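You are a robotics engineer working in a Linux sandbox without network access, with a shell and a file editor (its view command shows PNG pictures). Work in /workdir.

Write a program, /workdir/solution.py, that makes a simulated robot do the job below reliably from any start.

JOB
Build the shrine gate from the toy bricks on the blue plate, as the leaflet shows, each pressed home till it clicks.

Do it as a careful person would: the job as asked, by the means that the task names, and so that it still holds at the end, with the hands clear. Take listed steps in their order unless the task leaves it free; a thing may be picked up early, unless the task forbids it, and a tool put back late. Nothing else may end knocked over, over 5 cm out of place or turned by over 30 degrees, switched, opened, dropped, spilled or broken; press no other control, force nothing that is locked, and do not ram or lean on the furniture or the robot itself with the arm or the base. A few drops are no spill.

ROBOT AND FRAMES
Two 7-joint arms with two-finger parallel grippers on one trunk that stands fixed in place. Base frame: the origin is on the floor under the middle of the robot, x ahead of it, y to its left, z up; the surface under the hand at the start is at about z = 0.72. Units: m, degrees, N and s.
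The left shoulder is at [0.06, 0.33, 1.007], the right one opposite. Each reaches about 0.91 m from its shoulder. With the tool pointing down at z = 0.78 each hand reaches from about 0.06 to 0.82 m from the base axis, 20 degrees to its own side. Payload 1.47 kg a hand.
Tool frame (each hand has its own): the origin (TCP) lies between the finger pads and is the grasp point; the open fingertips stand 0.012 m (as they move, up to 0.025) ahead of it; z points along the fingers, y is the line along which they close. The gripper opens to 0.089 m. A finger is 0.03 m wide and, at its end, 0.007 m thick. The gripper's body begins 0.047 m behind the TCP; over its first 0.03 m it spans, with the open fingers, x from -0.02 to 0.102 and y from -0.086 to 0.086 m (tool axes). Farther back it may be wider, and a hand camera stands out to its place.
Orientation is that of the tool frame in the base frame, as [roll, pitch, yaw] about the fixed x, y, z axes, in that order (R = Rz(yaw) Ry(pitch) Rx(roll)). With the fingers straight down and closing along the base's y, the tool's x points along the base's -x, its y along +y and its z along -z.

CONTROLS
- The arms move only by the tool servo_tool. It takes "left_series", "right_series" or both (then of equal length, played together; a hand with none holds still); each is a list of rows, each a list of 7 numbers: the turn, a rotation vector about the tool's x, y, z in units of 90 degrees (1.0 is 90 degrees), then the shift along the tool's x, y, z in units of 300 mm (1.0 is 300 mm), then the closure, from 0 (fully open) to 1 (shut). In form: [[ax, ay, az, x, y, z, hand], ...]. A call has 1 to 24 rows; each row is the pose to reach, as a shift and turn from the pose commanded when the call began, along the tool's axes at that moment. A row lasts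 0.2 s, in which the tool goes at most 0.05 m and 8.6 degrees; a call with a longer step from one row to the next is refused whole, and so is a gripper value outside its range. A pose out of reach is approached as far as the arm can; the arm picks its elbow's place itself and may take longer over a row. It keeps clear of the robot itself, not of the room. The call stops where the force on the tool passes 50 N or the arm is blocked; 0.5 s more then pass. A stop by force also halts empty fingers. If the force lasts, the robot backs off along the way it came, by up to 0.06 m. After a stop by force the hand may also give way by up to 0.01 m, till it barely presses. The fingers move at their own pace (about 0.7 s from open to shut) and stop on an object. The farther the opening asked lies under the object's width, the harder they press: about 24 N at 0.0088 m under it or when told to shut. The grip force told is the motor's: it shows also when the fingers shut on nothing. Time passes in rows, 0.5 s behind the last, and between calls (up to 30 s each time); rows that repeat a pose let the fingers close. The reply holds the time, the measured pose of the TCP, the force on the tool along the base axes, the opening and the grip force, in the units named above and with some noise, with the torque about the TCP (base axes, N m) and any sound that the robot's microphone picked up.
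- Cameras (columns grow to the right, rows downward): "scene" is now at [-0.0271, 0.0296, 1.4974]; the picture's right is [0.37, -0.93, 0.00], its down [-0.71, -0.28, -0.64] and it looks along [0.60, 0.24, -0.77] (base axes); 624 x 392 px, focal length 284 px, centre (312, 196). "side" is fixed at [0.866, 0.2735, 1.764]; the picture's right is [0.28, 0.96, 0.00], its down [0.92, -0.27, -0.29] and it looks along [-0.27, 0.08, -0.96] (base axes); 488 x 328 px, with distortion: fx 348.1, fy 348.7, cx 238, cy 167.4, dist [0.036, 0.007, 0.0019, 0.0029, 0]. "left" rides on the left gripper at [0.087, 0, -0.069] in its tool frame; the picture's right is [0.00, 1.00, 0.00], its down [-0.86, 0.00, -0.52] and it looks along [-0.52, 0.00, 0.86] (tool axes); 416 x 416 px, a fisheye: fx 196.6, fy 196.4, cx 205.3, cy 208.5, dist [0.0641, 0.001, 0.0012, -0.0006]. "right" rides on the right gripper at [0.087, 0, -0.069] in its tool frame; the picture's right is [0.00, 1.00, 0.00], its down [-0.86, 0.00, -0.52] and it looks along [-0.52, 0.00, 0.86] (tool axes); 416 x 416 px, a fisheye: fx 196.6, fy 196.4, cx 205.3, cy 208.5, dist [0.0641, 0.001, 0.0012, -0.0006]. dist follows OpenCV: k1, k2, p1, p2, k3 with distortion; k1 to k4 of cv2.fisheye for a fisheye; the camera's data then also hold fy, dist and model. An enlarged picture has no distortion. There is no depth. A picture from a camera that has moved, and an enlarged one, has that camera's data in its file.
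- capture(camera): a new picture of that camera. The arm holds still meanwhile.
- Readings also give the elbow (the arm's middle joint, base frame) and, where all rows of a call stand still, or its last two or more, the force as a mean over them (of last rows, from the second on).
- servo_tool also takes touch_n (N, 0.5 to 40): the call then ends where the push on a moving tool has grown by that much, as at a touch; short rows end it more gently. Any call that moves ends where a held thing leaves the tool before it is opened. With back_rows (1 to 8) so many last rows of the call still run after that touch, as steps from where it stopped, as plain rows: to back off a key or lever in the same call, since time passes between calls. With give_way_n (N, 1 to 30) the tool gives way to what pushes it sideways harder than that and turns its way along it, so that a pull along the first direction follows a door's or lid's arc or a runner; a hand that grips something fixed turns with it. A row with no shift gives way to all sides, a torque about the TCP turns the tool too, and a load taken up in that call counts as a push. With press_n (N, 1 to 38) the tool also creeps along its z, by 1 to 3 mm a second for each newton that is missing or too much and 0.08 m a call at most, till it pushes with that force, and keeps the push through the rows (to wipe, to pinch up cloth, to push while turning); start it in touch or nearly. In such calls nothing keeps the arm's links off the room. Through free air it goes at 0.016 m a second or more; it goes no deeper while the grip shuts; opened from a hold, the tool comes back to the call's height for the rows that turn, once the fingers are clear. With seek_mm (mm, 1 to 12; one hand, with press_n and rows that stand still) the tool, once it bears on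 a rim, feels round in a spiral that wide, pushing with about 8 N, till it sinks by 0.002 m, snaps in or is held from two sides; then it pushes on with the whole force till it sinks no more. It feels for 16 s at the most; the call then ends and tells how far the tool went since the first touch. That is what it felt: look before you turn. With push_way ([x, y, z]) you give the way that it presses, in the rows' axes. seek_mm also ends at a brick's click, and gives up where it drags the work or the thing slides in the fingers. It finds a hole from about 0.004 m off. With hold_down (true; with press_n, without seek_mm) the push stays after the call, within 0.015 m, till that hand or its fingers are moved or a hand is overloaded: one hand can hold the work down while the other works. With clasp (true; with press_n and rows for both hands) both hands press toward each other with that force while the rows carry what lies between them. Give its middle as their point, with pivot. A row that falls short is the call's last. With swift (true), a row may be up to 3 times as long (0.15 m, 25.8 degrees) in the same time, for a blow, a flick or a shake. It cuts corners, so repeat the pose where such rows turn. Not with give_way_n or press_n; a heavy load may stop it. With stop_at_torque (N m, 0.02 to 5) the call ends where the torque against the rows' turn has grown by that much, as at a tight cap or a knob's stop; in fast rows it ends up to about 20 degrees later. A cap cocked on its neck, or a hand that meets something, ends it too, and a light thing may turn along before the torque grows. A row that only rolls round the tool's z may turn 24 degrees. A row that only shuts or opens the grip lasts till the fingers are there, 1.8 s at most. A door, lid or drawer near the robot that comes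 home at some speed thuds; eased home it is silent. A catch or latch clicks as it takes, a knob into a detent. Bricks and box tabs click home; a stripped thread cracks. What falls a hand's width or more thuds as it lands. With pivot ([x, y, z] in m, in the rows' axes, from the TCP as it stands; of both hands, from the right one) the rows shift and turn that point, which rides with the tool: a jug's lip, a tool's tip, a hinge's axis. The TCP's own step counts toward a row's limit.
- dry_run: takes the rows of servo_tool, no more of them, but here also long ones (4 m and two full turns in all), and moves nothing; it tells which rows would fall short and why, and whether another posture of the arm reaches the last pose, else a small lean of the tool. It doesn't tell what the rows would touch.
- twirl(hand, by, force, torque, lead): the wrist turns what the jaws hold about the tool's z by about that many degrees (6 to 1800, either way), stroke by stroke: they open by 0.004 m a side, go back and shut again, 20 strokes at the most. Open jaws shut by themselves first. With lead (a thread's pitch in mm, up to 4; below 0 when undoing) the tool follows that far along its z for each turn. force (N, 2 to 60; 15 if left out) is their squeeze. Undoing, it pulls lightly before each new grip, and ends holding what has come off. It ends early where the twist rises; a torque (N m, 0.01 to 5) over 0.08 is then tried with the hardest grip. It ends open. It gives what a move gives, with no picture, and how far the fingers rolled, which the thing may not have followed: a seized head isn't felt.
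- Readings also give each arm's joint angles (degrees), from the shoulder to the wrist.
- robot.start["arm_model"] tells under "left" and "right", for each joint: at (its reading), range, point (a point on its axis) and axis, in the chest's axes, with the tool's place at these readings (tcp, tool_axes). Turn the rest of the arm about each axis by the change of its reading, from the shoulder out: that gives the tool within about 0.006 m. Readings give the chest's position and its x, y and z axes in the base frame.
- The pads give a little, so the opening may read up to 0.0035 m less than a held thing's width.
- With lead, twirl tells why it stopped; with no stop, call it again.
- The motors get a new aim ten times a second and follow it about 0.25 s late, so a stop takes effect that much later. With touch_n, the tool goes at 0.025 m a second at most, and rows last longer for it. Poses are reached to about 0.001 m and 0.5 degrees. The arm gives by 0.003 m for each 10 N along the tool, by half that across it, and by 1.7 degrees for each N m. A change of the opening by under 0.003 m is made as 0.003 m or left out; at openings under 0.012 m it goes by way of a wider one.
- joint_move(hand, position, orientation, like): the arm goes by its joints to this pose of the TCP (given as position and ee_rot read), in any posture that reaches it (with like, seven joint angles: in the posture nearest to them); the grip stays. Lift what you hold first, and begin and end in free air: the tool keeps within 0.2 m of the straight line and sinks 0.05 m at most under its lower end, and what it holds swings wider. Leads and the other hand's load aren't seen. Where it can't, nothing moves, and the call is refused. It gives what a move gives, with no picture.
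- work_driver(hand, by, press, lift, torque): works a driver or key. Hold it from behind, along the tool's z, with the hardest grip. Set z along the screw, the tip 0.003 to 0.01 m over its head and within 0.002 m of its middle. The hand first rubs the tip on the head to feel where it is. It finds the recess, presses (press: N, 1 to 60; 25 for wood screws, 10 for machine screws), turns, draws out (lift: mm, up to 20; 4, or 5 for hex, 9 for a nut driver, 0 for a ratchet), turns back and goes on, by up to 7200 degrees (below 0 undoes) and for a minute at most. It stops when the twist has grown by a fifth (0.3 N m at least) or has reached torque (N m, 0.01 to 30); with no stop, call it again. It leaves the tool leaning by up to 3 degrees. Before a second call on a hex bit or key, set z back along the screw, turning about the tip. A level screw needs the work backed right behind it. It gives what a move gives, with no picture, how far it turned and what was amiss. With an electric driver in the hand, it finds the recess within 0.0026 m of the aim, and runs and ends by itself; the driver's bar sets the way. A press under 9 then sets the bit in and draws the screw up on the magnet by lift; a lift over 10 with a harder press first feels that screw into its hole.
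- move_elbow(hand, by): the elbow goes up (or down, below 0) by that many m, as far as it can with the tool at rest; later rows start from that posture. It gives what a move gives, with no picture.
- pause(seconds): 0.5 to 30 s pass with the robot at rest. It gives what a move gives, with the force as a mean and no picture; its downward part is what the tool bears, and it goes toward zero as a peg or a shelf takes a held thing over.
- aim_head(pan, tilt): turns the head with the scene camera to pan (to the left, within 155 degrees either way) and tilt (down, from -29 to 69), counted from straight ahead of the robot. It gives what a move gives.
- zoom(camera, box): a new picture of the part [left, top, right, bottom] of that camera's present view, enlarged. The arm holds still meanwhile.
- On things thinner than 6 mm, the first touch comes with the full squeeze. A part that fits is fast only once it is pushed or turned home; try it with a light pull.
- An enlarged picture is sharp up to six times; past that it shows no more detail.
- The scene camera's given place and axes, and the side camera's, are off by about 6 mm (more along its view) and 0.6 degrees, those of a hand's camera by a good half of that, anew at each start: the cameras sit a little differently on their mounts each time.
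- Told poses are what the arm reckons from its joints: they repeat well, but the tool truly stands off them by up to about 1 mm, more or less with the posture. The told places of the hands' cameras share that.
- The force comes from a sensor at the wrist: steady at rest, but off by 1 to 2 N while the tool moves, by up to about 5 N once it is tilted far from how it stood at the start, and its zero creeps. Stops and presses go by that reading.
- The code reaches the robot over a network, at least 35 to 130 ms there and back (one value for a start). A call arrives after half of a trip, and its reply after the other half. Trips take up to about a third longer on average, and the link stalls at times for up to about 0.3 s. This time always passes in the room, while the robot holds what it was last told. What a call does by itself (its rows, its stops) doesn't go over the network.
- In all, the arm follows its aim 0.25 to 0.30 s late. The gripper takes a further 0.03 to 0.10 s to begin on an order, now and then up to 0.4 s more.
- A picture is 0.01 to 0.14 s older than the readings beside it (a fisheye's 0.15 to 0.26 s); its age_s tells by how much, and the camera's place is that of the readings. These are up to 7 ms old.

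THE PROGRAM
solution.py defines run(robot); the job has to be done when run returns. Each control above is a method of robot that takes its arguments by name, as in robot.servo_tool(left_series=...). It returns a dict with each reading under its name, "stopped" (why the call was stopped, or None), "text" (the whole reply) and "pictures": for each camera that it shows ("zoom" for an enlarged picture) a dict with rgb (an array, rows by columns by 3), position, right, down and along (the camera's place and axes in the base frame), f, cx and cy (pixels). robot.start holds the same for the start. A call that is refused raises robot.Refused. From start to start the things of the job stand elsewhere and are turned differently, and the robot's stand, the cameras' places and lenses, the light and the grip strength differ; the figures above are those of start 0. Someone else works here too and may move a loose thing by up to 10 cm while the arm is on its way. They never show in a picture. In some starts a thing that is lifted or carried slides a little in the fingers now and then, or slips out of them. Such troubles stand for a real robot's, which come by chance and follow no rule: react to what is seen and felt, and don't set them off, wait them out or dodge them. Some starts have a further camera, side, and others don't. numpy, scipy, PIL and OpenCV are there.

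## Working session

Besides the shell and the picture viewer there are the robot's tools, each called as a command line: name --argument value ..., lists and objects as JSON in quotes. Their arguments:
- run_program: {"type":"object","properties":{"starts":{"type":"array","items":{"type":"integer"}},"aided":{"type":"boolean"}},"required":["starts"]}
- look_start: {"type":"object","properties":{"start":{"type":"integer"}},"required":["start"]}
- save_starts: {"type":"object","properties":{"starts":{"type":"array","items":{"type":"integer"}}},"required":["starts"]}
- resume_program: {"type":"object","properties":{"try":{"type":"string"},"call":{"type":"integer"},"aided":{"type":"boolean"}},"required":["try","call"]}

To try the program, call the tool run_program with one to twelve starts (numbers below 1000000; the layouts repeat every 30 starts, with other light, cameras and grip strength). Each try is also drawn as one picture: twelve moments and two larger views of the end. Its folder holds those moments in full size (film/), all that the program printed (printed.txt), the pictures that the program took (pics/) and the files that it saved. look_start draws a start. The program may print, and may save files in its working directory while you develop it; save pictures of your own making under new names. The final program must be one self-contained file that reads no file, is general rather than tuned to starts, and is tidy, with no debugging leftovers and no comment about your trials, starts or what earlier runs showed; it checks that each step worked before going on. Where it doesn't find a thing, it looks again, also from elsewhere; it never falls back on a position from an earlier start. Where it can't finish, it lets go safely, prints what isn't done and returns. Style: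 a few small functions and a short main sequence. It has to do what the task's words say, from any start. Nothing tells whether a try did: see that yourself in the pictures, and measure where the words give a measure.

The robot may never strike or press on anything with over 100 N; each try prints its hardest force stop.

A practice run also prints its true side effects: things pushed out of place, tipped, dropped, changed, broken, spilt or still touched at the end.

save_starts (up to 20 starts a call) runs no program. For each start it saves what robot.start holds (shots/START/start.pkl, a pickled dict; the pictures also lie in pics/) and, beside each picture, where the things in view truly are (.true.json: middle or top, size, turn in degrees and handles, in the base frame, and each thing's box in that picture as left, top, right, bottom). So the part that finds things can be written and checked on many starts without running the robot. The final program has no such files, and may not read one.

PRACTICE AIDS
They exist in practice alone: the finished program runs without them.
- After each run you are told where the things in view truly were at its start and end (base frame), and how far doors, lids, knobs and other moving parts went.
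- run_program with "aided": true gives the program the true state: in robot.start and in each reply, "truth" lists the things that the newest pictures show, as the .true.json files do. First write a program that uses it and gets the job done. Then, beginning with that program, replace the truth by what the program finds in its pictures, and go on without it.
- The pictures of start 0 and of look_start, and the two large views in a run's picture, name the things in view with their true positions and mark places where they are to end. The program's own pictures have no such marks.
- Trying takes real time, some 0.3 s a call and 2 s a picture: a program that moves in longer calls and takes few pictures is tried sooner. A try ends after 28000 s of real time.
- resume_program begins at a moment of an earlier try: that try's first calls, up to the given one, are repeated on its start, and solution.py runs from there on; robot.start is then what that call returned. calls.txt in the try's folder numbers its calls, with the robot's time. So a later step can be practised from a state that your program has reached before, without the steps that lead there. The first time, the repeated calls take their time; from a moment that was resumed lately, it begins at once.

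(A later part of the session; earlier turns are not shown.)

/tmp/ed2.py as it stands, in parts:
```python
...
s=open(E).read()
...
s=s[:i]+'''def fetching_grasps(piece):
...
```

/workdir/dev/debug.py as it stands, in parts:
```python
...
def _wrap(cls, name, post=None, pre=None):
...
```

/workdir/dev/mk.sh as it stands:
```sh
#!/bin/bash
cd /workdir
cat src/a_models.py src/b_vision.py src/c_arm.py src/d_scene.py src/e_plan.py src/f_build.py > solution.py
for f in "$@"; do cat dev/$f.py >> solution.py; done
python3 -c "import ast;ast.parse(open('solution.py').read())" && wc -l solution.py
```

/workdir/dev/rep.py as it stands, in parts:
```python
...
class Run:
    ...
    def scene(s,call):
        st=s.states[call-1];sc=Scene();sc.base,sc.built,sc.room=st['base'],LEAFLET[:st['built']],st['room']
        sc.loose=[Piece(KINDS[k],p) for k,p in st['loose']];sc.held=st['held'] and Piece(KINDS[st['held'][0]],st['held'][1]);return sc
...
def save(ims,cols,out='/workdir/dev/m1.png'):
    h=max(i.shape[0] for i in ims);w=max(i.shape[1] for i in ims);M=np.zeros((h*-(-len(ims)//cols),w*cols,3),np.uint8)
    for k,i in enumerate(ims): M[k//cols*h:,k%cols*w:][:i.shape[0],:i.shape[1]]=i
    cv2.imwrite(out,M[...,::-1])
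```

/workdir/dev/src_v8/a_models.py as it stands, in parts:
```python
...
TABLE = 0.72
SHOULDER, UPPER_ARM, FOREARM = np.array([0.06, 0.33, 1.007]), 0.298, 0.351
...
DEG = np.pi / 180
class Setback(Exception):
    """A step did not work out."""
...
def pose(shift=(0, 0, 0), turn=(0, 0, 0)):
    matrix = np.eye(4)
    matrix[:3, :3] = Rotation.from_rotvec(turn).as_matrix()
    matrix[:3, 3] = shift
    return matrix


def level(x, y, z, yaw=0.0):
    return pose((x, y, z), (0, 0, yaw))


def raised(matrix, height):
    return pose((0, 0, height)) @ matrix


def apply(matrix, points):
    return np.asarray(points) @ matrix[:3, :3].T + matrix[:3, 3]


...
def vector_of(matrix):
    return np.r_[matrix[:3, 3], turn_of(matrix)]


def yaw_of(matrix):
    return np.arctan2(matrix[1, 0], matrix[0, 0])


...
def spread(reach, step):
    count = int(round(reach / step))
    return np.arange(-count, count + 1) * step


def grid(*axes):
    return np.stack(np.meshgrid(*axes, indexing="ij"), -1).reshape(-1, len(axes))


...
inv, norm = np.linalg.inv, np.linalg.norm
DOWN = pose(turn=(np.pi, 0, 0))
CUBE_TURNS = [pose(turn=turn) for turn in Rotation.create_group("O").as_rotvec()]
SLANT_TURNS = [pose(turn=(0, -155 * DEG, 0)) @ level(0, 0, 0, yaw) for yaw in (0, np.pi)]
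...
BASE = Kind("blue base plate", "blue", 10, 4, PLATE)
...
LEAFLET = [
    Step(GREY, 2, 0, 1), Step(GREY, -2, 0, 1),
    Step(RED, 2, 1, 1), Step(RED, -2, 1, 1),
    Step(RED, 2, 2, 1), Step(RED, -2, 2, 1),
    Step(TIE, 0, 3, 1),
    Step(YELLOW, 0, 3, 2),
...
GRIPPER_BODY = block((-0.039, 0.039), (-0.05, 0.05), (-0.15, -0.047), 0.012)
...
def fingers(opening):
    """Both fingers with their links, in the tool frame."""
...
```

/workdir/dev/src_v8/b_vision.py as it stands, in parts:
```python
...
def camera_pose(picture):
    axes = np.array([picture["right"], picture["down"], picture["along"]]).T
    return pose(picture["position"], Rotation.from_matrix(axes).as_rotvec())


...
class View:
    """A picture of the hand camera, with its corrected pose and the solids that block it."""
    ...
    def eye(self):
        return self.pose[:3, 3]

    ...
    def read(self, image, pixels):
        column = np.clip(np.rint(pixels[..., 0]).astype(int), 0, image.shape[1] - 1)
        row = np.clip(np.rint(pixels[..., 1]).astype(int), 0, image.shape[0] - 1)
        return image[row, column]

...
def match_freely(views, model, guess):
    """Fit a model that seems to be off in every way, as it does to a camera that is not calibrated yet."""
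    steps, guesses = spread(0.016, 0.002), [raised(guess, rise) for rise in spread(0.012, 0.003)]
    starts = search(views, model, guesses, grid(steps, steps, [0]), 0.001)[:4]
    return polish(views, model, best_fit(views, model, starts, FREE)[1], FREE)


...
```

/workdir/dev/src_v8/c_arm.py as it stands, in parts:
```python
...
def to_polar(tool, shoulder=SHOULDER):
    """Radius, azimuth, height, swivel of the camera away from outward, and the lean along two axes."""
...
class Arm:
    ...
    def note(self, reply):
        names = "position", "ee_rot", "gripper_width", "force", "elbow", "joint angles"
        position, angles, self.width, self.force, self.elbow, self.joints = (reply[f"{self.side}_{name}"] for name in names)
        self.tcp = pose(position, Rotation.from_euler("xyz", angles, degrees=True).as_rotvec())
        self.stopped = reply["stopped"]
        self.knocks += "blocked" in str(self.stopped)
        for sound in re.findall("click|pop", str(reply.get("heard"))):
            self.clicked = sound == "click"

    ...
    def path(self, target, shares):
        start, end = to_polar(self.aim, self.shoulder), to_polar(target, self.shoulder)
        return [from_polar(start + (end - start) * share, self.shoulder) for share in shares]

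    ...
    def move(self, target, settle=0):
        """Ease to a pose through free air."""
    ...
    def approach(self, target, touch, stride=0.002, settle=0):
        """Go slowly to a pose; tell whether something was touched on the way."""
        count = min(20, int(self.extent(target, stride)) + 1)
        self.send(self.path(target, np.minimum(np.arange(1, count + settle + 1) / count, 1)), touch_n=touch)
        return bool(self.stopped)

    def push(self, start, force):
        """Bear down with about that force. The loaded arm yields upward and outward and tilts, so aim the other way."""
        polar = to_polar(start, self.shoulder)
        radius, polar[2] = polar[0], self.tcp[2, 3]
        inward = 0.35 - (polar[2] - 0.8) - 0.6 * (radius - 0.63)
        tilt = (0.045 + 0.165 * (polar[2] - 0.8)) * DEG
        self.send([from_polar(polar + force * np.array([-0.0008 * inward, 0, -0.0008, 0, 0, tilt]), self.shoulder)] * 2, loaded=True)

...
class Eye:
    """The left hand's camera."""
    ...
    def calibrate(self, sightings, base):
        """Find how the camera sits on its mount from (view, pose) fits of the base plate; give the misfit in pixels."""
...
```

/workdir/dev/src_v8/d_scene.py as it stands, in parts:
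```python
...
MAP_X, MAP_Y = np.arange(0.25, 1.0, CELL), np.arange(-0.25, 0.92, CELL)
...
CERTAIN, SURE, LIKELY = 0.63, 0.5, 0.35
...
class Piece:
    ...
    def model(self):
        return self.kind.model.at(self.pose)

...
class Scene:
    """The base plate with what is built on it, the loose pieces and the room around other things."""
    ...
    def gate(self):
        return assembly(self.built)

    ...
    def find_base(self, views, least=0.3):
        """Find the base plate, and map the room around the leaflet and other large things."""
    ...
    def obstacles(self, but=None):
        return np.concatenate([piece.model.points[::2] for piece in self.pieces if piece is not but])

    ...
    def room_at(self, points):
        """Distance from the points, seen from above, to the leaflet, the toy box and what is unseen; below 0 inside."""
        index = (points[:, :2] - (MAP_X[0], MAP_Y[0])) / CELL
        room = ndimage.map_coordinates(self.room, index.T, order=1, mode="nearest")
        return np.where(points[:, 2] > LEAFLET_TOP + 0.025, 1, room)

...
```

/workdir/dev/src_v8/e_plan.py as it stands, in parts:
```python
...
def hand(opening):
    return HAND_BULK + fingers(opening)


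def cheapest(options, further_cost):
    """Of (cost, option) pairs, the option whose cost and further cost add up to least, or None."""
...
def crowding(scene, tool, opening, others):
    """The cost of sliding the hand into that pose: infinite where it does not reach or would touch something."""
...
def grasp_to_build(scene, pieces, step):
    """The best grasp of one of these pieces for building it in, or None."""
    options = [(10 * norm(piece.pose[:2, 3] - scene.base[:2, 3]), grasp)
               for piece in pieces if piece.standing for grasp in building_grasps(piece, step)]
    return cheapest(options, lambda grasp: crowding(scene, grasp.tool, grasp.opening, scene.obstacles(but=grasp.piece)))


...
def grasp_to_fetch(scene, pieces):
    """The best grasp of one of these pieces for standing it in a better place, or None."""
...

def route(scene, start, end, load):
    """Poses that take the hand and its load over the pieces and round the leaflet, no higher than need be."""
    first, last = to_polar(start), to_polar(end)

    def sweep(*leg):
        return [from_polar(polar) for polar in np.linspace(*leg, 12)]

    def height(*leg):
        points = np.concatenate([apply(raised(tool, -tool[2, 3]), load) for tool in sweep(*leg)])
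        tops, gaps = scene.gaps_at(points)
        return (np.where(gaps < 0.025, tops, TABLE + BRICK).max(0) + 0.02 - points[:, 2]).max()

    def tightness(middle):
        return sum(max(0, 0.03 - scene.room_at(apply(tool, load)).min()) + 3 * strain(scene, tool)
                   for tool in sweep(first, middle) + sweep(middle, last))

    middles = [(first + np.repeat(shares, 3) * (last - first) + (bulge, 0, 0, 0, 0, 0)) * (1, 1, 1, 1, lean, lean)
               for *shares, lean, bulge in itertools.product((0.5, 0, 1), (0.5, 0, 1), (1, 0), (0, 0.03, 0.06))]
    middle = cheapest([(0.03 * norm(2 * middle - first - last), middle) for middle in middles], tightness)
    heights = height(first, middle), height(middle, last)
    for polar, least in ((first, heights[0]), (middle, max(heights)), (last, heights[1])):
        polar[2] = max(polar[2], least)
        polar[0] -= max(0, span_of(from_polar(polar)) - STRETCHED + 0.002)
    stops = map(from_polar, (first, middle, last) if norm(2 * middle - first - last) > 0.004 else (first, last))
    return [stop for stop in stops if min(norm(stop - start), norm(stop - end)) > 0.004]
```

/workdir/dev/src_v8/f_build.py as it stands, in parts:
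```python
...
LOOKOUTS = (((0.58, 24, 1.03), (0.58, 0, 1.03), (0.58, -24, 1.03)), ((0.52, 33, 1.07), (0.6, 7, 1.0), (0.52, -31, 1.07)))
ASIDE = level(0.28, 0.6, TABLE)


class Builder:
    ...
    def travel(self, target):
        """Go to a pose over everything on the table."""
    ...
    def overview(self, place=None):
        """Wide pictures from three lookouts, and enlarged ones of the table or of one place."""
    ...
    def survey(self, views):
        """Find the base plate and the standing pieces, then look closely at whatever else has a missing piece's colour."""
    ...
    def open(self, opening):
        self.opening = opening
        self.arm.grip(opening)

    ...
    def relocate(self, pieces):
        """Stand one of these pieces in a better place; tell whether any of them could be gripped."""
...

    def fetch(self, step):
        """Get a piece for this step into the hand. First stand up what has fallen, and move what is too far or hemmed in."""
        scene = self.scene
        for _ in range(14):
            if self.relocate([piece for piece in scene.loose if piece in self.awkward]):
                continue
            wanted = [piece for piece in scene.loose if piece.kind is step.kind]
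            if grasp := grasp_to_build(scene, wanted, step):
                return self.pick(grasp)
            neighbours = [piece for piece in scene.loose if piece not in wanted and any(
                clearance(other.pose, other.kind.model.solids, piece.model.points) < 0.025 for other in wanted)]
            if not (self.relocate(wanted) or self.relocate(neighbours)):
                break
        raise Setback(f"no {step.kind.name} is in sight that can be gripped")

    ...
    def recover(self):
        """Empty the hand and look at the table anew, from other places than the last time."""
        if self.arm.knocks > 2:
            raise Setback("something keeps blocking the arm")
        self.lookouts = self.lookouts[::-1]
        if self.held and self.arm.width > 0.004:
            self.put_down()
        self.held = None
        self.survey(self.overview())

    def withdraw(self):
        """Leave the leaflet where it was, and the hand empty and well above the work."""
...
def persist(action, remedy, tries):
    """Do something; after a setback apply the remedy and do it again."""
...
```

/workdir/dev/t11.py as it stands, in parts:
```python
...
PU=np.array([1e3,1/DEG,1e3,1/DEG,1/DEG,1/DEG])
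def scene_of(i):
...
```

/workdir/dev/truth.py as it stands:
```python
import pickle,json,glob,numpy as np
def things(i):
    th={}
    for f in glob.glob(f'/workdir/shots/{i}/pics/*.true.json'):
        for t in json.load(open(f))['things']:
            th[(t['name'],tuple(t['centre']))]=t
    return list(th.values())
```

```bash
cd /workdir; cat > /tmp/ed5.py <<'EOF'
import sys; sys.path.insert(0,'dev'); from sub import *
sub(E, '''def route(scene, start, end, load):''', '''def slides(scene, piece, outward, others):
    """Shifts that take a piece over the table, more or less outward, into the open, as (cost, shift)."""
    tree, points = cKDTree(others[:, :2]), piece.model.points
    for turn, length in grid(spread(75 * DEG, 15 * DEG), (0.05, 0.08, 0.11, 0.14)):
        shift = length * (outward @ level(0, 0, 0, turn))[:3, 0]
        gaps = [tree.query((points + share * shift)[:, :2])[0].min() for share in np.linspace(0.03 / length, 1, 10)]
        radius = norm((outward[:3, 3] + shift - SHOULDER)[:2])
        wants = 0.06 - gaps[-1], 0.06 - scene.room_at(points + shift).min(), abs(radius - 0.58) - 0.1
        if min(gaps) > 0.005:
            yield 20 * length + 200 * np.maximum(0, wants).sum(), shift


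def touches(scene, outward, others):
    """Poses with the lowest edge of the shut fingertips at that point and the hand leaning outward, as (cost, pose)."""
    for side, lean, yaw in grid(spread(20, 20), range(0, 50, 5), range(0, 360, 30)) * DEG:
        tool = outward @ pose(turn=(side, lean, 0)) @ level(0, 0, 0, yaw) @ DOWN
        points = apply(tool, hand(0).points)
        tool = pose(outward[:3, 3] - points[points[:, 2] < points[:, 2].min() + 0.001].mean(0)) @ tool
        if (cost := crowding(scene, tool, 0, others)) < np.inf:
            yield cost + 6 * np.hypot(side, lean), tool


def way_to_drag(scene, piece):
    """How a fingertip on its top can drag a piece away from the gate, as (the tool's pose, shift), or None."""
    points, others = piece.model.points, scene.obstacles(but=piece)
    middle = points[piece.model.straight].mean(0)[:2]
    beside = apply(inv(scene.base), (*middle, TABLE))
    x, y, _ = beside - np.clip(beside, -BASE.size / 2, BASE.size / 2)
    if np.hypot(x, y) < 0.005:
        return None
    top = points[norm(points[:, :2] - middle, axis=1) < 0.018, 2].max()
    outward = level(*middle, top, yaw_of(scene.base) + np.arctan2(y, x)) @ level(0.003, 0, 0)
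    options = [(cost + more, (tool, shift)) for (cost, tool), (more, shift) in
               itertools.product(touches(scene, outward, others), slides(scene, piece, outward, others))]
    return cheapest(options, lambda way: max(crowding(scene, pose(share * way[1]) @ way[0], 0, others) for share in (0.3, 0.6, 1)))


def route(scene, start, end, load):''')
sub(F, '''    def fetch(self, step):''', '''    def drag_clear(self, pieces):
        """Slide one of these pieces away from the gate under the shut fingertips; tell whether any could be reached."""
        arm = self.arm
        if not (way := next(filter(None, (way_to_drag(self.scene, piece) for piece in pieces)), None)):
            return False
        tool, shift = way
        self.open(0)
        self.travel(tool @ pose((0, 0, -0.05)))
        if arm.approach(tool @ pose((0, 0, 0.008)), touch=3, stride=0.003):
            arm.push(arm.aim, 5)
            arm.approach(pose(shift) @ arm.aim, touch=8, stride=0.006, settle=2)
        arm.move(arm.aim @ pose((0, 0, -0.05)))
        self.survey(self.overview())
        return True

    def fetch(self, step):''')
sub(F, "if not (self.relocate(wanted) or self.relocate(neighbours)):", "if not (self.relocate(wanted) or self.relocate(neighbours) or self.drag_clear(wanted)):")
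sub(F, """            raise Setback("something keeps blocking the arm")
""", """            raise Setback("something keeps blocking the arm")
        if self.arm.time > PATIENCE:
            raise Setback("the work makes no headway")
""")
sub(F, """ASIDE = level(0.28, 0.6, TABLE)
""", """ASIDE = level(0.28, 0.6, TABLE)
PATIENCE = 3600
""")
sub(C, """        self.stopped = reply["stopped"]
""", """        self.stopped, self.time = reply["stopped"], reply["time"]
""")
EOF
python3 /tmp/ed5.py; python3 -c "
import pickle;s=pickle.load(open('shots/3/start.pkl','rb'));print({k:(v if not isinstance(v,(dict,list,str)) else '..') for k,v in s.items()})
d=pickle.load(open('runs/046_start252/log.pkl','rb'))[1]
print({n for n,_,r in d if 'time' not in r}, {n for n,_,r in d})"
cat > dev/t41.py <<'EOF'
import sys;sys.path.insert(0,'dev')
from t11 import *
def lying(kind,rng):
    turns=CUBE_TURNS if not kind.sloped else [t for t in CUBE_TURNS if t[0,2]>-0.5 and t[2,2]>-0.5]+SLANT_TURNS*4
    while True:
        t=inv(turns[rng.integers(len(turns))])
        if abs(kind.size@inv(t)[:3,2])<0.05 or kind.sloped: break
    M=level(0,0,0,rng.uniform(0,2*np.pi))@t; p=apply(M,kind.model.points); return pose(-np.r_[p.mean(0)[:2],p[:,2].min()])@M
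def f(j):
    rng=np.random.default_rng(j);sc=scene_of(j%30);n=int(rng.choice([6,8,9,10,11,12,13,13]));sc.built=LEAFLET[:n];kind=LEAFLET[n].kind
    sc.loose=[];tree=cKDTree(sc.gate.at(sc.base).points[:,:2])
    while True:
        at=apply(sc.base,(rng.uniform(-.12,.12),rng.uniform(-.09,.09),0));P=Piece(kind,pose(at)@lying(kind,rng))
        loc=apply(inv(sc.base),P.model.points)
        if (abs(loc[:,:2])<BASE.size[:2]/2+0.001).all(1).any(): continue
        if tree.query(P.model.points[:,:2])[0].min()<0.02: break
    sc.loose=[P];t0=time.process_time();out=f"{j} n{n} {kind.name} at {apply(inv(sc.base),at)[:2]*1e3} r{norm((at-SHOULDER)[:2]):.2f} up{P.pose[2,:3]}"
    if (P.standing and grasp_to_build(sc,[P],LEAFLET[n])) or grasp_to_fetch(sc,[P]): return out+' grasp'
    t1=time.process_time();w=way_to_drag(sc,P);t2=time.process_time()
    if not w: return out+' NODRAG'
    P.pose=pose(w[1])@P.pose
    return out+f" drag {w[1][:2]*1e3} polar {(to_polar(w[0])*PU)[3:].round()} {t1-t0:.0f}s {t2-t1:.0f}s "+('ok' if grasp_to_fetch(sc,[P]) else 'STILL')
if __name__=='__main__':
    with Pool(2) as p:
        for r in p.imap(f,range(int(sys.argv[1]),int(sys.argv[2]))): print(r,flush=True)
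EOF
timeout 300 python3 dev/t41.py 0 40
```

```text
{'stopped': None, 'text': '..', 'time': 0.0, 'left_position': '..', 'left_ee_rot': '..', 'left_force': '..', 'left_moment': '..', 'left_gripper_width': 0.0889, 'left_grip_force': 0.0, 'left_joint angles': '..', 'left_elbow': '..', 'right_position': '..', 'right_ee_rot': '..', 'right_force': '..', 'right_moment': '..', 'right_gripper_width': 0.0889, 'right_grip_force': 0.0, 'right_joint angles': '..', 'right_elbow': '..', 'chest position': '..', 'chest axes': '..', 'head pan, tilt': '..', 'pictures': '..', 'arm_model': '..'}
{'capture', 'zoom'} {'servo_tool', 'capture', 'joint_move', 'move_elbow', 'zoom'}
0 n13 black 2x3 slope at [-77.84  65.37] r0.60 up[0. 0. 1.] grasp
1 n10 red 2x8 brick at [108.11 -64.05] r0.73 up[ 0. -1. -0.] grasp
2 n13 black 2x3 slope at [-48.36  56.56] r0.54 up[1. 0. 0.] grasp
3 n13 black 2x3 slope at [-63.17  54.23] r0.54 up[-0. -1.  0.] grasp
4 n12 black 2x3 slope at [ 39.76 -65.99] r0.70 up[-0.42  0.   -0.91] NODRAG
5 n12 black 2x3 slope at [-107.06  -20.99] r0.60 up[0. 1. 0.] grasp
6 n10 red 2x8 brick at [116.99  23.9 ] r0.59 up[0. 1. 0.] grasp
7 n13 black 2x3 slope at [95.33 49.62] r0.52 up[ 1. -0.  0.] grasp
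8 n12 black 2x3 slope at [116.95 -32.63] r0.68 up[-0.  1.  0.] grasp
9 n10 red 2x8 brick at [99.69 64.87] r0.54 up[ 0.  1. -0.] grasp
10 n13 black 2x3 slope at [-70.16  59.12] r0.53 up[-0.42  0.   -0.91] grasp
11 n8 red 2x2 brick at [107.6   21.94] r0.64 up[ 0.  0. -1.] grasp
12 n11 black 2x4 brick at [95.11 64.46] r0.57 up[0. 1. 0.] grasp
13 n13 black 2x3 slope at [85.27 55.98] r0.56 up[-0.42  0.   -0.91] grasp
14 n8 red 2x2 brick at [-104.74   26.44] r0.57 up[ 0.  1. -0.] grasp
15 n13 black 2x3 slope at [ 17.18 -63.68] r0.63 up[-0.42  0.   -0.91] grasp
16 n11 black 2x4 brick at [-16.62 -73.07] r0.65 up[ 0. -1. -0.] grasp
17 n12 black 2x3 slope at [ 25.   -74.93] r0.65 up[-0.42  0.   -0.91] grasp
18 n13 black 2x3 slope at [112.75  11.51] r0.58 up[0. 1. 0.] grasp
19 n11 black 2x4 brick at [ 10.43 -70.02] r0.65 up[0. 1. 0.] grasp
20 n13 black 2x3 slope at [ -9.32 -68.09] r0.67 up[1. 0. 0.] grasp
21 n9 red 2x2 brick at [109.98  31.68] r0.64 up[-1.  0.  0.] grasp
22 n13 black 2x3 slope at [-31.42  74.67] r0.54 up[0. 1. 0.] grasp
23 n6 red 2x8 plate at [-106.42  -35.84] r0.61 up[0. 1. 0.] grasp
24 n10 red 2x8 brick at [84.01 63.59] r0.55 up[0. 0. 1.] grasp
25 n11 black 2x4 brick at [-119.93  -51.01] r0.68 up[0. 0. 1.] grasp
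26 n13 black 2x3 slope at [ 13.04 -58.35] r0.65 up[ 1. -0.  0.] grasp
27 n6 red 2x8 plate at [-44.68 -68.18] r0.63 up[0. 0. 1.] grasp
28 n12 black 2x3 slope at [-107.95  -30.71] r0.66 up[ 0. -1. -0.] grasp
29 n13 black 2x3 slope at [113.19  19.57] r0.57 up[0. 0. 1.] grasp
30 n6 red 2x8 plate at [ 96.56 -19.61] r0.64 up[ 0. -1.  0.] grasp
31 n11 black 2x4 brick at [114.88 -35.61] r0.71 up[0. 0. 1.] grasp
32 n13 black 2x3 slope at [-110.27  -48.03] r0.63 up[0. 1. 0.] grasp
33 n13 black 2x3 slope at [16.44 73.46] r0.55 up[0. 0. 1.] drag [-31.26  73.64] polar [ 63. -22.   0.] 10s 3s ok
34 n6 red 2x8 plate at [  8.93 -60.71] r0.70 up[ 0. -1.  0.] grasp
35 n6 red 2x8 plate at [-39.87  63.81] r0.52 up[0. 0. 1.] grasp
36 n10 red 2x8 brick at [104.26 -50.97] r0.67 up[ 0. -1.  0.] grasp
37 n8 red 2x2 brick at [-75.92 -70.5 ] r0.65 up[-0. -0. -1.] grasp
38 n8 red 2x2 brick at [-102.34   42.4 ] r0.53 up[ 1.  0. -0.] grasp
39 n13 black 2x3 slope at [  9.44 -65.54] r0.66 up[ 0.  1. -0.] grasp
```

```bash
cd /workdir; cat > /tmp/ed6.py <<'EOF'
import sys; sys.path.insert(0,'dev'); from sub import *
sub(E, '''    """Poses with the lowest edge of the shut fingertips at that point and the hand leaning outward, as (cost, pose)."""
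    for side, lean, yaw in grid(spread(20, 20), range(0, 50, 5), range(0, 360, 30)) * DEG:
        tool = outward @ pose(turn=(side, lean, 0)) @ level(0, 0, 0, yaw) @ DOWN
        points = apply(tool, hand(0).points)
        tool = pose(outward[:3, 3] - points[points[:, 2] < points[:, 2].min() + 0.001].mean(0)) @ tool
        if (cost := crowding(scene, tool, 0, others)) < np.inf:
            yield cost + 6 * np.hypot(side, lean), tool
''', '''    """Poses with the lowest edge of the shut fingertips near that point and the hand leaning outward, as (cost, pose)."""
    for out, *turn, yaw in grid((0.002, 0.009), spread(20, 20), range(0, 50, 5), [0], range(0, 360, 45)) * (1, *[DEG] * 4):
        tool = pose(turn=turn) @ level(0, 0, 0, yaw) @ DOWN
        points = apply(tool, hand(0).points)
        tool = outward @ pose((out, 0, 0) - points[points[:, 2] < points[:, 2].min() + 0.001].mean(0)) @ tool
        if (cost := crowding(scene, tool, 0, others)) < np.inf:
            yield cost + 6 * norm(turn) + 300 * out, tool
''')
sub(E, " @ level(0.003, 0, 0)\n", "\n")
EOF
python3 /tmp/ed6.py
cat > dev/t42.py <<'EOF'
import sys;sys.path.insert(0,'dev')
from t41 import *
def f(j):
    rng=np.random.default_rng(j);sc=scene_of(j%30);n=int(rng.choice([9,10,11,12,13,13]));sc.built=LEAFLET[:n];kind=LEAFLET[n].kind
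    sc.loose=[];tree=cKDTree(sc.gate.at(sc.base).points[:,:2])
    while True:
        at=apply(sc.base,(rng.uniform(-.07,.07),rng.uniform(-.07,.07),0));P=Piece(kind,pose(at)@lying(kind,rng))
        loc=apply(inv(sc.base),P.model.points)
        if (abs(loc[:,:2])<BASE.size[:2]/2+0.001).all(1).any(): continue
        if tree.query(P.model.points[:,:2])[0].min()<0.01: break
    sc.loose=[P];out=f"{j} n{n} {kind.name} at {apply(inv(sc.base),at)[:2]*1e3} r{norm((at-SHOULDER)[:2]):.2f} up{P.pose[2,:3]}"
    t1=time.process_time();w=way_to_drag(sc,P);t2=time.process_time()
    if not w: return out+' NODRAG '+('grasp' if grasp_to_fetch(sc,[P]) else 'STUCK')
    P.pose=pose(w[1])@P.pose
    return out+f" drag {(w[1][:2]*1e3).round()} polar {(to_polar(w[0])*PU)[3:].round()} {t2-t1:.0f}s "+('ok' if grasp_to_fetch(sc,[P]) else 'STILL')
if __name__=='__main__':
    with Pool(2) as p:
        for r in p.imap(f,range(int(sys.argv[1]),int(sys.argv[2]))): print(r,flush=True)
EOF
timeout 240 python3 dev/t42.py 0 40
```

```text
0 n13 black 2x3 slope at [43.86 57.79] r0.57 up[ 0.  1. -0.] drag [-47. -17.] polar [ 59.  27. -24.] 5s ok
1 n11 black 2x4 brick at [-47.51  65.79] r0.56 up[ 0. -1. -0.] drag [-28. 106.] polar [ 77. -24. -15.] 5s ok
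2 n13 black 2x3 slope at [-28.54  59.8 ] r0.55 up[1. 0. 0.] drag [-45.  21.] polar [ 21.  -8. -18.] 8s ok
3 n13 black 2x3 slope at [22.47 60.4 ] r0.57 up[-0.42  0.   -0.91] drag [-15. 109.] polar [ 62. -27.  -8.] 5s ok
4 n13 black 2x3 slope at [ 1.59 66.67] r0.57 up[-0.42  0.   -0.91] drag [ -36. -104.] polar [-81.  -0.   0.] 4s ok
5 n13 black 2x3 slope at [ 24.74 -61.49] r0.65 up[-0.42  0.   -0.91] drag [ 10. -79.] polar [-11.   2.  10.] 4s ok
6 n11 black 2x4 brick at [ 5.49 65.87] r0.56 up[-0. -1.  0.] drag [-68.  42.] polar [  9.   2. -15.] 6s ok
7 n13 black 2x3 slope at [-56.46  65.5 ] r0.52 up[-0.42  0.   -0.91] drag [ -17. -139.] polar [-30.  23.  -9.] 4s ok
8 n13 black 2x3 slope at [-48.88 -44.22] r0.63 up[ 0.  1. -0.] drag [ -21. -108.] polar [-17.  23.   9.] 4s ok
9 n11 black 2x4 brick at [ 64.79 -51.41] r0.65 up[ 0.  0. -1.] drag [ 33. -73.] polar [-9. -0.  0.] 3s ok
10 n13 black 2x3 slope at [-10.43  63.97] r0.52 up[-0.42  0.   -0.91] drag [ -46. -132.] polar [ 40.  18. -27.] 5s ok
11 n9 red 2x2 brick at [-49.29  59.95] r0.57 up[ 1.  0. -0.] drag [-49.   9.] polar [-8.  0.  0.] 3s ok
12 n12 black 2x3 slope at [-67.17  62.38] r0.54 up[ 0. -1.  0.] drag [-50.   3.] polar [-47.  20. -11.] 7s ok
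13 n13 black 2x3 slope at [-59.19  62.51] r0.56 up[ 0. -1.  0.] drag [-49.  -8.] polar [ 11.  22. -11.] 7s ok
14 n9 red 2x2 brick at [-38.   -59.53] r0.67 up[ 1. -0.  0.] drag [  -8. -110.] polar [-17.   0.   0.] 2s ok
15 n13 black 2x3 slope at [ 4.82 62.26] r0.51 up[-0.42  0.   -0.91] drag [ -52. -130.] polar [-102.   18.   -9.] 1s ok
16 n12 black 2x3 slope at [ -9.7  -56.83] r0.64 up[0. 1. 0.] drag [  19. -139.] polar [-11.   2.  10.] 3s ok
17 n13 black 2x3 slope at [-51.55  53.51] r0.52 up[ 1.  0. -0.] drag [ -30. -106.] polar [  1.  20. -10.] 6s ok
18 n13 black 2x3 slope at [ -3.45 -52.86] r0.63 up[ 1. -0.  0.] drag [ 55. -59.] polar [-3.  0.  0.] 3s ok
19 n12 black 2x3 slope at [20.44 58.5 ] r0.52 up[0. 1. 0.] drag [ -31. -136.] polar [-90.  20. -25.] 5s ok
20 n13 black 2x3 slope at [ -5.44 -52.96] r0.65 up[1. 0. 0.] drag [   0. -140.] polar [-15.   0.   0.] 3s ok
21 n10 red 2x8 brick at [-31.05 -66.47] r0.69 up[0. 0. 1.] drag [   4. -110.] polar [-10.   0.   0.] 2s ok
22 n13 black 2x3 slope at [-11.26 -57.8 ] r0.67 up[-0.42  0.   -0.91] drag [ 10. -49.] polar [-17.  22.   4.] 2s ok
23 n9 red 2x2 brick at [21.47 49.48] r0.52 up[-1.  0.  0.] drag [-46. 100.] polar [-5.  0.  0.] 4s ok
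24 n11 black 2x4 brick at [-37.06 -52.95] r0.67 up[0. 1. 0.] drag [23. 45.] polar [ 6. -0. -0.] 2s ok
25 n12 black 2x3 slope at [-58.39  61.26] r0.56 up[0. 1. 0.] drag [-79.  10.] polar [  0.  20. -15.] 9s ok
26 n13 black 2x3 slope at [-37.18 -60.53] r0.66 up[0. 0. 1.] drag [  7. 140.] polar [15. 19.  5.] 3s ok
27 n9 red 2x2 brick at [-26.07 -53.03] r0.62 up[-1.  0. -0.] drag [ 39. -70.] polar [-16.   0.   0.] 3s ok
28 n12 black 2x3 slope at [ 17.1  -67.65] r0.70 up[-0.42  0.   -0.91] NODRAG STUCK
29 n13 black 2x3 slope at [-51.91 -67.1 ] r0.67 up[0. 0. 1.] drag [20. 46.] polar [ 9. 20.  3.] 3s ok
30 n9 red 2x2 brick at [20.18 56.32] r0.58 up[0. 0. 1.] drag [-66. -46.] polar [ 16.   3. -10.] 6s ok
31 n12 black 2x3 slope at [ 2.96 51.6 ] r0.58 up[ 0. -1.  0.] drag [-36. 135.] polar [ 25. -31. -26.] 7s ok
32 n13 black 2x3 slope at [-63.48  59.43] r0.53 up[-0. -1.  0.] drag [-45.  21.] polar [-19.  14. -21.] 7s ok
33 n13 black 2x3 slope at [ -7.89 -67.63] r0.67 up[-0.42  0.   -0.91] drag [ -17. -139.] polar [-20.  22.   2.] 2s ok
34 n9 red 2x2 brick at [69.93 57.53] r0.58 up[-1. -0.  0.] drag [-35.  72.] polar [ 2. -0. -0.] 4s ok
35 n9 red 2x2 brick at [43.48 56.61] r0.54 up[-1.  0.  0.] drag [-63.  49.] polar [-15.  -0.   0.] 5s ok
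36 n11 black 2x4 brick at [ 18.63 -67.01] r0.69 up[0. 1. 0.] drag [ 3. 80.] polar [6. 0. 0.] 2s ok
37 n9 red 2x2 brick at [-44.28 -54.84] r0.63 up[-0. -0. -1.] drag [48. 64.] polar [11. 20.  4.] 3s ok
38 n10 red 2x8 brick at [-11.94  57.35] r0.54 up[0. 0. 1.] drag [ -8. 110.] polar [-23.  -4.  -9.] 4s ok
39 n13 black 2x3 slope at [ 41.15 -53.44] r0.65 up[ 1. -0.  0.] drag [ 31. -39.] polar [-7. -0.  0.] 3s ok
```

```bash
cd /workdir; cat > dev/t43.py <<'EOF'
import sys,json,glob;sys.path.insert(0,'dev')
from t3 import *
from PIL import Image
d='runs/047_start213/pics/'
def pic(n):
    p=json.load(open(d+n+'.json'));p['rgb']=np.array(Image.open(d+n+'.png').convert('RGB'));return p
lens=pic('009_left');print({k:v for k,v in lens.items() if k!='rgb'})
ON=np.eye(4);ON[:3,:3]=np.array([[0,1,0],[-0.857,0,-0.515],[-0.515,0,0.857]]).T;ON[:3,3]=(0.087,0,-0.069)
def view(n):
    p=pic(n);return View(p,np.eye(4),(GRIPPER_BODY+fingers(0.0887)).at(camera_pose(p)@inv(ON)).solids)
views=[view(n) for n in ('009_left','010_zoom','013_left','014_zoom','016_left','017_zoom')]
sc=Scene();sc.find_base(views,0);base=sc.base
S=views[1::2]+[view('022_zoom'),view('026_zoom')]
fits=[(v,*match_freely([v],BASE.model,base)) for v in S];print([f[1] for f in fits])
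e=Eye.__new__(Eye);print(e.calibrate([(v,f) for v,s,f in fits if s>SURE],base));print(vector_of(e.mount).round(6).tolist())
np.save('dev/mount213.npy',e.mount)
EOF
python3 dev/t43.py
cat > dev/x_drag.py <<'EOF'

def _run(robot):
    robot.start = {**robot.start, 'pictures': robot.capture(camera='left')['pictures']}
    b = Builder(robot)
    b.eye.mount = np.load('/workdir/dev/mount213.npy')
    b.scene.base, b.scene.built = level(0.664, 0.336, TABLE, 67 * DEG), LEAFLET[:13]
    b.scene.room = np.ones((len(MAP_X), len(MAP_Y)))
    b.lookouts = b.lookouts[::-1]
    count = [0]
    sur = Builder.survey
    def bounded(s, views):
        count[0] += 1
        if count[0] > 8: raise SystemError('too many')
        return sur(s, views)
    Builder.survey = bounded
    try:
        b.survey(b.overview())
        for step in LEAFLET[13:]:
            persist(functools.partial(b.build_in, step), b.recover, 4)
        print('built')
    except (Setback, SystemError) as e:
        print('stop', e)
    b.withdraw()
_wrap(Builder, 'drag_clear', lambda s, c, r, *a: f'{r}', lambda s, *a: print('drag at', _P.n))
EOF
dev/mk.sh debug x_drag
```

```text
{'position': [0.6537, 0.5945, 1.1163], 'right': [0.409, -0.9126, -0.0002], 'down': [-0.8636, -0.3871, 0.3231], 'along': [-0.2949, -0.1319, -0.9464], 'f': 196.6, 'cx': 205.3, 'cy': 208.5, 'fy': 196.4, 'dist': [0.0641, 0.001, 0.0012, -0.0006], 'model': 'fisheye', 'age_s': 0.177}
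[np.float64(0.8377671876511017), np.float64(0.8730712748171299), np.float64(0.86579793213523), np.float64(0.9176485840242858), np.float64(0.8846934890727671)]
0.29785487200598343
[0.002937, 0.002276, -0.002694, 0.000592, -0.000915, -1.7e-05]
1611 solution.py
```

resume_program --try "047_start213" --call 511 --aided true

```text
start 213: the program ran to its end; ended at 1424 s after 184 calls; force stops 0; side effects: none; picture: runs/048_start213/film.png
truly, at the start (base frame, m): blue base plate middle [0.67, 0.342, 0.725], turned 68.0 degrees; grey two-by-two brick middle [0.71, 0.61, 0.732], turned -93.0 degrees; grey two-by-two brick middle [0.604, 0.012, 0.732], turned -65.0 degrees; red two-by-two brick middle [0.551, 0.436, 0.732], turned -91.0 degrees; red two-by-two brick middle [0.602, 0.558, 0.732], turned -102.0 degrees; red two-by-two brick middle [0.577, 0.315, 0.732], turned -97.0 degrees; red two-by-two brick middle [0.636, 0.139, 0.732], turned -76.0 degrees; red two-by-eight building plate middle [0.541, 0.086, 0.725], turned -85.0 degrees; yellow two-by-two brick middle [0.549, 0.528, 0.732], turned -94.0 degrees; red two-by-two brick middle [0.777, 0.466, 0.732], turned -81.0 degrees; red two-by-two brick middle [0.66, 0.558, 0.732], turned 93.0 degrees; red two-by-eight brick middle [0.762, 0.1, 0.732], turned 128.0 degrees; black two-by-four brick middle [0.488, 0.316, 0.732], turned -86.0 degrees; black two-by-three sloped brick middle [0.486, 0.23, 0.732], turned -99.0 degrees; black two-by-three sloped brick middle [0.755, 0.552, 0.732], turned 82.0 degrees; leaflet middle [0.372, 0.59, 0.853], turned 100.0 degrees
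truly, at the end (base frame, m): blue base plate middle [0.664, 0.336, 0.725], turned 66.0 degrees; grey two-by-two brick middle [0.677, 0.365, 0.738], turned 157.0 degrees; grey two-by-two brick middle [0.651, 0.306, 0.738], turned -113.0 degrees; red two-by-two brick middle [0.651, 0.306, 0.802], turned 157.0 degrees; red two-by-two brick middle [0.677, 0.365, 0.776], turned 157.0 degrees; red two-by-two brick middle [0.651, 0.306, 0.777], turned -23.0 degrees; red two-by-two brick middle [0.677, 0.365, 0.757], turned -23.0 degrees; red two-by-eight building plate middle [0.664, 0.336, 0.789], turned -113.0 degrees; yellow two-by-two brick middle [0.664, 0.336, 0.802], turned 157.0 degrees; red two-by-two brick middle [0.677, 0.365, 0.802], turned -23.0 degrees; red two-by-two brick middle [0.651, 0.306, 0.757], turned 157.0 degrees; red two-by-eight brick middle [0.664, 0.336, 0.821], turned -113.0 degrees; black two-by-four brick middle [0.664, 0.336, 0.841], turned -113.0 degrees; black two-by-three sloped brick middle [0.641, 0.284, 0.841], turned -113.0 degrees; black two-by-three sloped brick middle [0.686, 0.387, 0.841], turned 66.0 degrees; leaflet middle [0.372, 0.59, 0.853], turned 100.0 degrees
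drag at 10
drag at 31
drag at 49
Setback: the black 2x3 slope is not where it was seen.
  recover at 73 step 13
fallen 92 black2x3slope(0.595,0.462,z0.737,up[-0.42 -0.   -0.91]) 76
Setback: the left arm did not get where it should (stopped in row 5 (left hand): the held thing left the tool;
  recover at 143 step 13
built
```

```bash
cd /workdir; cut -c1-200 runs/048_start213/dbg.txt | head -75; ls runs/048_start213 | tr '\n' ' '
```

```text
[10 970s] find_base [663.63 336.22 720.  ] 66.6 [66] cpu 8.5
[10 970s] find_pieces black2x3slope(0.607,0.340,-109) [37, 51] cpu 3.0
[10 970s] ==== STEP 13 black 2x3 slope
drag at 10
[11 1002s]      z=1.0693  F [-0.2, -0.5, -0.4] w 0.0  
[15 1016s]     3 z=0.7670  F [-0.2, 0.0, -1.1] w 0.0  the force on the tool 
[16 1017s]     L z=0.7666  F [0.9, -1.1, 2.7] w 0.0  
[17 1019s]     8 z=0.7668  F [-0.2, -0.5, -1.1] w 0.0  the force on the tool 
[23 1032s]      z=1.0697  F [-0.4, -0.6, 0.0] w 0.0887  
[31 1040s] find_base [663.54 336.14 720.  ] 66.7 [66] cpu 6.7
[31 1040s] find_pieces black2x3slope(0.608,0.355,-110) [38, 55] cpu 3.3
[31 1040s] drag_clear True [38, 55] cpu 18.1
drag at 31
[32 1072s]      z=1.0707  F [-0.5, -0.7, -0.5] w 0.0  
[36 1084s]     3 z=0.7643  F [0.3, -0.2, -0.4] w 0.0  
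[41 1094s]      z=1.0696  F [-0.2, -0.3, -0.2] w 0.0884  
[49 1102s] find_base [663.65 336.3  720.  ] 66.6 [67] cpu 6.7
[49 1102s] find_pieces black2x3slope(0.608,0.356,-110) [42, 57] cpu 3.0
[49 1102s] drag_clear True [42, 57] cpu 13.6
drag at 49
[50 1134s]      z=1.0703  F [-0.3, 0.0, -0.9] w 0.0  
[54 1147s]     3 z=0.7656  F [-0.1, -0.1, -1.5] w 0.0  the force on the tool 
[55 1148s]     L z=0.7645  F [-0.1, -1.0, 2.5] w 0.0  
[56 1153s]     8 z=0.7636  F [-0.9, -1.9, 2.3] w 0.0  
[60 1161s]      z=1.0697  F [-0.2, -0.1, -0.5] w 0.0887  
[68 1170s] find_base [663.55 336.24 720.  ] 66.7 [66] cpu 7.4
[68 1170s] find_pieces black2x3slope(0.597,0.467,-111) [39, 58] cpu 3.7
[68 1170s] drag_clear True [39, 58] cpu 15.3
[68 1170s] PICK black2x3slope(0.597,0.467,-111) polar [550.47  13.8  748.67  55.56   0.     0.  ] open 0.042
[69 1183s]      z=1.0698  F [-0.3, -0.2, -0.6] w 0.0425  
[73 1191s] pick FAILED the black 2x3 slope is not where it was seen [46, 'P48']
Setback: the black 2x3 slope is not where it was seen.
  recover at 73 step 13
[75 1196s]      z=1.0296  F [-0.4, -0.4, -0.4] w 0.0887  
[83 1203s] find_base [663.46 336.35 720.  ] 66.6 [68] cpu 7.1
[83 1203s] find_pieces  [40, 60] cpu 3.3
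[83 1203s] trace_of black [0.59 0.47 0.74] [] cpu 1.6
[92 1225s] trace_of black [0.6  0.47 0.74] [] cpu 1.8
fallen 92 black2x3slope(0.595,0.462,z0.737,up[-0.42 -0.   -0.91]) 76
[92 1225s] add_stray True 76 [] cpu 38.7
[92 1225s] ==== STEP 13 black 2x3 slope
[92 1225s] PICK black2x3slope(0.595,0.462,z0.737,up[-0.42 -0.   -0.91]) polar [562.52  15.48 750.21  52.88 -24.23  18.08] open 0.042
[93 1256s]      z=1.0301  F [-0.4, -0.4, -0.6] w 0.0422  
[99 1267s]     4 z=0.7498  F [-0.1, 0.5, -2.1] w 0.0422  
[100 1268s]      z=0.7501  F [-0.2, 0.4, -2.1] w 0.0316  
[101 1269s] pick w 0.0316 [63, 'P64'] cpu 0.4
[115 1291s]     3.5 z=0.7591  F [1.3, 0.7, 1.7] w 0.0316  the force on the tool 
[116 1292s]      z=0.7590  F [1.1, 1.1, 1.4] w 0.0422  
[117 1293s] put_down [631.23 674.97] polar [638.    26.43 780.6   63.4   57.92 -29.06] [] cpu 0.5
[125 1306s]      z=1.0301  F [-0.3, -0.2, -0.6] w 0.0887  
[133 1314s] find_base [663.4  336.19 720.  ] 66.6 [67] cpu 6.7
[133 1314s] find_pieces black2x3slope(0.631,0.677,91) [73] cpu 2.8
[133 1314s] PICK black2x3slope(0.631,0.677,91) polar [665.59  30.86 748.67  59.68  -0.    -0.  ] open 0.042
[134 1325s]      z=1.0298  F [-0.4, -0.2, -0.8] w 0.0422  
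[140 1338s]     4 z=0.7481  F [-0.2, 0.1, -0.9] w 0.0422  
[141 1339s]      z=0.7483  F [-0.1, -0.1, -0.8] w 0.0316  
[142 1340s] pick w 0.0316 [82, 'P83'] cpu 0.5
[143 1342s]      z=0.8803  F [-0.2, 0.1, -1.1] w 0.0  the held thing left t thud
Setback: the left arm did not get where it should (stopped in row 5 (left hand): the held thing left the tool; the commanded pose is now the measured one).
  recover at 143 step 13
[145 1347s]      z=1.0695  F [-0.3, 0.1, -0.2] w 0.0887  
[153 1356s] find_base [663.54 336.16 720.  ] 66.7 [67] cpu 7.9
[153 1356s] find_pieces black2x3slope(0.631,0.688,95) [77] cpu 2.5
[153 1356s] ==== STEP 13 black 2x3 slope
[153 1356s] PICK black2x3slope(0.631,0.688,95) polar [671.35  31.66 748.67  63.15  -0.    -0.  ] open 0.042
[154 1368s]      z=1.0701  F [-0.4, -0.2, -0.9] w 0.0425  
[160 1381s]     4 z=0.7488  F [-0.3, 0.1, -0.6] w 0.0425  
[161 1383s]      z=0.7489  F [-0.4, 0.2, -0.8] w 0.032  
[162 1384s] pick w 0.0316 [83, 'P83'] cpu 0.4
[168 1399s] sight held [-0.36  0.69  0.72  0.   -0.06 -0.43] base [-0.05  0.5   0.    0.    0.   -0.01] [81, 'P82', 87, 44, 37, 44, 38, 73, 'P73'] cpu 1.7
[170 1406s]     3 z=0.8626 off [1.73 3.26 4.27] tilt [ 0.06 -0.  ] yaw 0.1 F [-0.1, 0.4, -0.3] w 0.0316  the force on the tool 
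[171 1407s]     L z=0.8625 off [1.93 3.28 4.2 ] tilt [-0.24  0.1 ] yaw -0.4 F [0.1, -0.2, 4.5] w 0.0316  
[173 1409s] feel_height rise -0.02 [] cpu 0.0
[175 1409s] sight held [-0.21 -0.36  0.    0.    0.25 -0.01] base [ 0.29 -0.15  0.    0.    0.   -0.1 ] [75, 'P76', 87, 72, 'P73'] cpu 2.8
[177 1415s]     2 z=0.8613 off [0.28 0.35 3.02] tilt [-0.19 -0.  ] yaw 0.2 F [0.0, 0.2, -0.6] w 0.0316  the force on the tool 
calls.txt dbg.txt film film.png log.pkl ov_073_b.jpg ov_092_b.jpg ov_092_fallen1.jpg ov_092_fallen3.jpg ov_092_fallen5.jpg ov_097_b.jpg ov_138_b.jpg ov_158_b.jpg ov_168_b.jpg ov_168_h.jpg ov_175_b.jpg ov_175_h.jpg pics printed.txt solution.py 
```

```bash
cd /workdir; cat > /tmp/ed7.py <<'EOF'
import sys; sys.path.insert(0,'dev'); from sub import *
s=open(F).read()
i=s.index('    def drag_clear'); j=s.index('    def fetch(self')
s=s[:i]+'''    def drag_clear(self, piece):
        """Slide a piece away from the gate under the shut fingertips; tell whether it could be reached."""
        if not (way := way_to_drag(self.scene, piece)):
            return False
        arm, (tool, shift) = self.arm, way
        self.open(0)
        self.travel(tool @ pose((0, 0, -0.05)))
        if arm.approach(tool, touch=3, stride=0.003) or arm.approach(raised(tool, -0.012), touch=3):
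            arm.push(arm.aim, 5)
            arm.approach(pose(shift) @ arm.aim, touch=15, stride=0.006, settle=2)
        arm.move(arm.aim @ pose((0, 0, -0.05)))
        self.scene.doubts += [piece.pose[:3, 3], piece.pose[:3, 3] + shift]
        self.survey(self.overview())
        return True

'''+s[j:]
open(F,'w').write(s)
sub(F, "self.drag_clear(wanted))", "any(map(self.drag_clear, wanted)))")
EOF
python3 /tmp/ed7.py
cat >> dev/x_drag.py <<'EOF'
_pk0 = Builder.pick; _tested = []
def _pk1(s, g):
    if g.piece.standing and not _tested and norm(g.piece.pose[:2, 3] - s.scene.base[:2, 3]) > 0.2:
        _tested.append(1)
        base = s.scene.base
        s.scene.base = level(*g.piece.pose[:2, 3], TABLE, 100 * DEG) @ level(0, -0.055, 0)
        way = way_to_drag(s.scene, g.piece); print('test', _pp(g.piece), way and (way[1], to_polar(way[0]) * _PU))
        sur = Builder.survey
        def back(b, views): b.scene.base = base; return sur(b, views)
        Builder.survey = back
        s.drag_clear(g.piece); Builder.survey = sur; s.scene.base = base
        print('after', [_pp(p) for p in s.scene.loose])
        raise SystemError('tested')
    return _pk0(s, g)
Builder.pick = _pk1
EOF
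dev/mk.sh debug x_drag
```

```text
1626 solution.py
```

resume_program --try "047_start213" --call 511

```text
start 213: the program ran to its end; ended at 1593 s after 224 calls; force stops 0; side effects: none; picture: runs/049_start213/film.png
truly, at the start (base frame, m): blue base plate middle [0.67, 0.342, 0.725], turned 68.0 degrees; grey two-by-two brick middle [0.71, 0.61, 0.732], turned -93.0 degrees; grey two-by-two brick middle [0.604, 0.012, 0.732], turned -65.0 degrees; red two-by-two brick middle [0.551, 0.436, 0.732], turned -91.0 degrees; red two-by-two brick middle [0.602, 0.558, 0.732], turned -102.0 degrees; red two-by-two brick middle [0.577, 0.315, 0.732], turned -97.0 degrees; red two-by-two brick middle [0.636, 0.139, 0.732], turned -76.0 degrees; red two-by-eight building plate middle [0.541, 0.086, 0.725], turned -85.0 degrees; yellow two-by-two brick middle [0.549, 0.528, 0.732], turned -94.0 degrees; red two-by-two brick middle [0.777, 0.466, 0.732], turned -81.0 degrees; red two-by-two brick middle [0.66, 0.558, 0.732], turned 93.0 degrees; red two-by-eight brick middle [0.762, 0.1, 0.732], turned 128.0 degrees; black two-by-four brick middle [0.488, 0.316, 0.732], turned -86.0 degrees; black two-by-three sloped brick middle [0.486, 0.23, 0.732], turned -99.0 degrees; black two-by-three sloped brick middle [0.755, 0.552, 0.732], turned 82.0 degrees; leaflet middle [0.372, 0.59, 0.853], turned 100.0 degrees
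truly, at the end (base frame, m): blue base plate middle [0.67, 0.334, 0.725], turned 70.0 degrees; grey two-by-two brick middle [0.681, 0.364, 0.738], turned 161.0 degrees; grey two-by-two brick middle [0.66, 0.303, 0.738], turned -110.0 degrees; red two-by-two brick middle [0.66, 0.304, 0.802], turned 160.0 degrees; red two-by-two brick middle [0.681, 0.364, 0.776], turned 161.0 degrees; red two-by-two brick middle [0.66, 0.303, 0.777], turned -19.0 degrees; red two-by-two brick middle [0.681, 0.364, 0.757], turned -19.0 degrees; red two-by-eight building plate middle [0.67, 0.334, 0.789], turned -110.0 degrees; yellow two-by-two brick middle [0.67, 0.334, 0.802], turned 160.0 degrees; red two-by-two brick middle [0.681, 0.364, 0.802], turned -20.0 degrees; red two-by-two brick middle [0.66, 0.303, 0.757], turned 161.0 degrees; red two-by-eight brick middle [0.67, 0.334, 0.821], turned -110.0 degrees; black two-by-four brick middle [0.67, 0.334, 0.841], turned -110.0 degrees; black two-by-three sloped brick middle [0.622, 0.341, 0.726], turned -110.0 degrees; black two-by-three sloped brick middle [0.689, 0.387, 0.84], turned 70.0 degrees; leaflet middle [0.372, 0.59, 0.853], turned 100.0 degrees
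drag at 10
fallen 41 black2x3slope(0.605,0.340,z0.737,up[-0.42  0.   -0.91]) 71
Setback: the black 2x3 slope is not in the fingers.
  recover at 52 step 13
fallen 75 black2x3slope(0.620,0.336,z0.737,up[-0.42 -0.   -0.91]) 70
drag at 75
fallen 105 black2x3slope(0.620,0.336,z0.737,up[-0.42 -0.   -0.91]) 73
drag at 105
fallen 135 black2x3slope(0.619,0.336,z0.737,up[-0.41 -0.01 -0.91]) 66
drag at 135
fallen 165 black2x3slope(0.420,-0.032,z0.761,up[0.08 0.77 0.63]) 52
Setback: the black 2x3 slope is not where it was seen.
  recover at 171 step 13
fallen 193 black2x3slope(0.620,0.336,z0.737,up[-0.42 -0.   -0.91]) 70
drag at 193
Setback: no black 2x3 slope is in sight that can be gripped.
  recover at 214 step 13
stop too many
```

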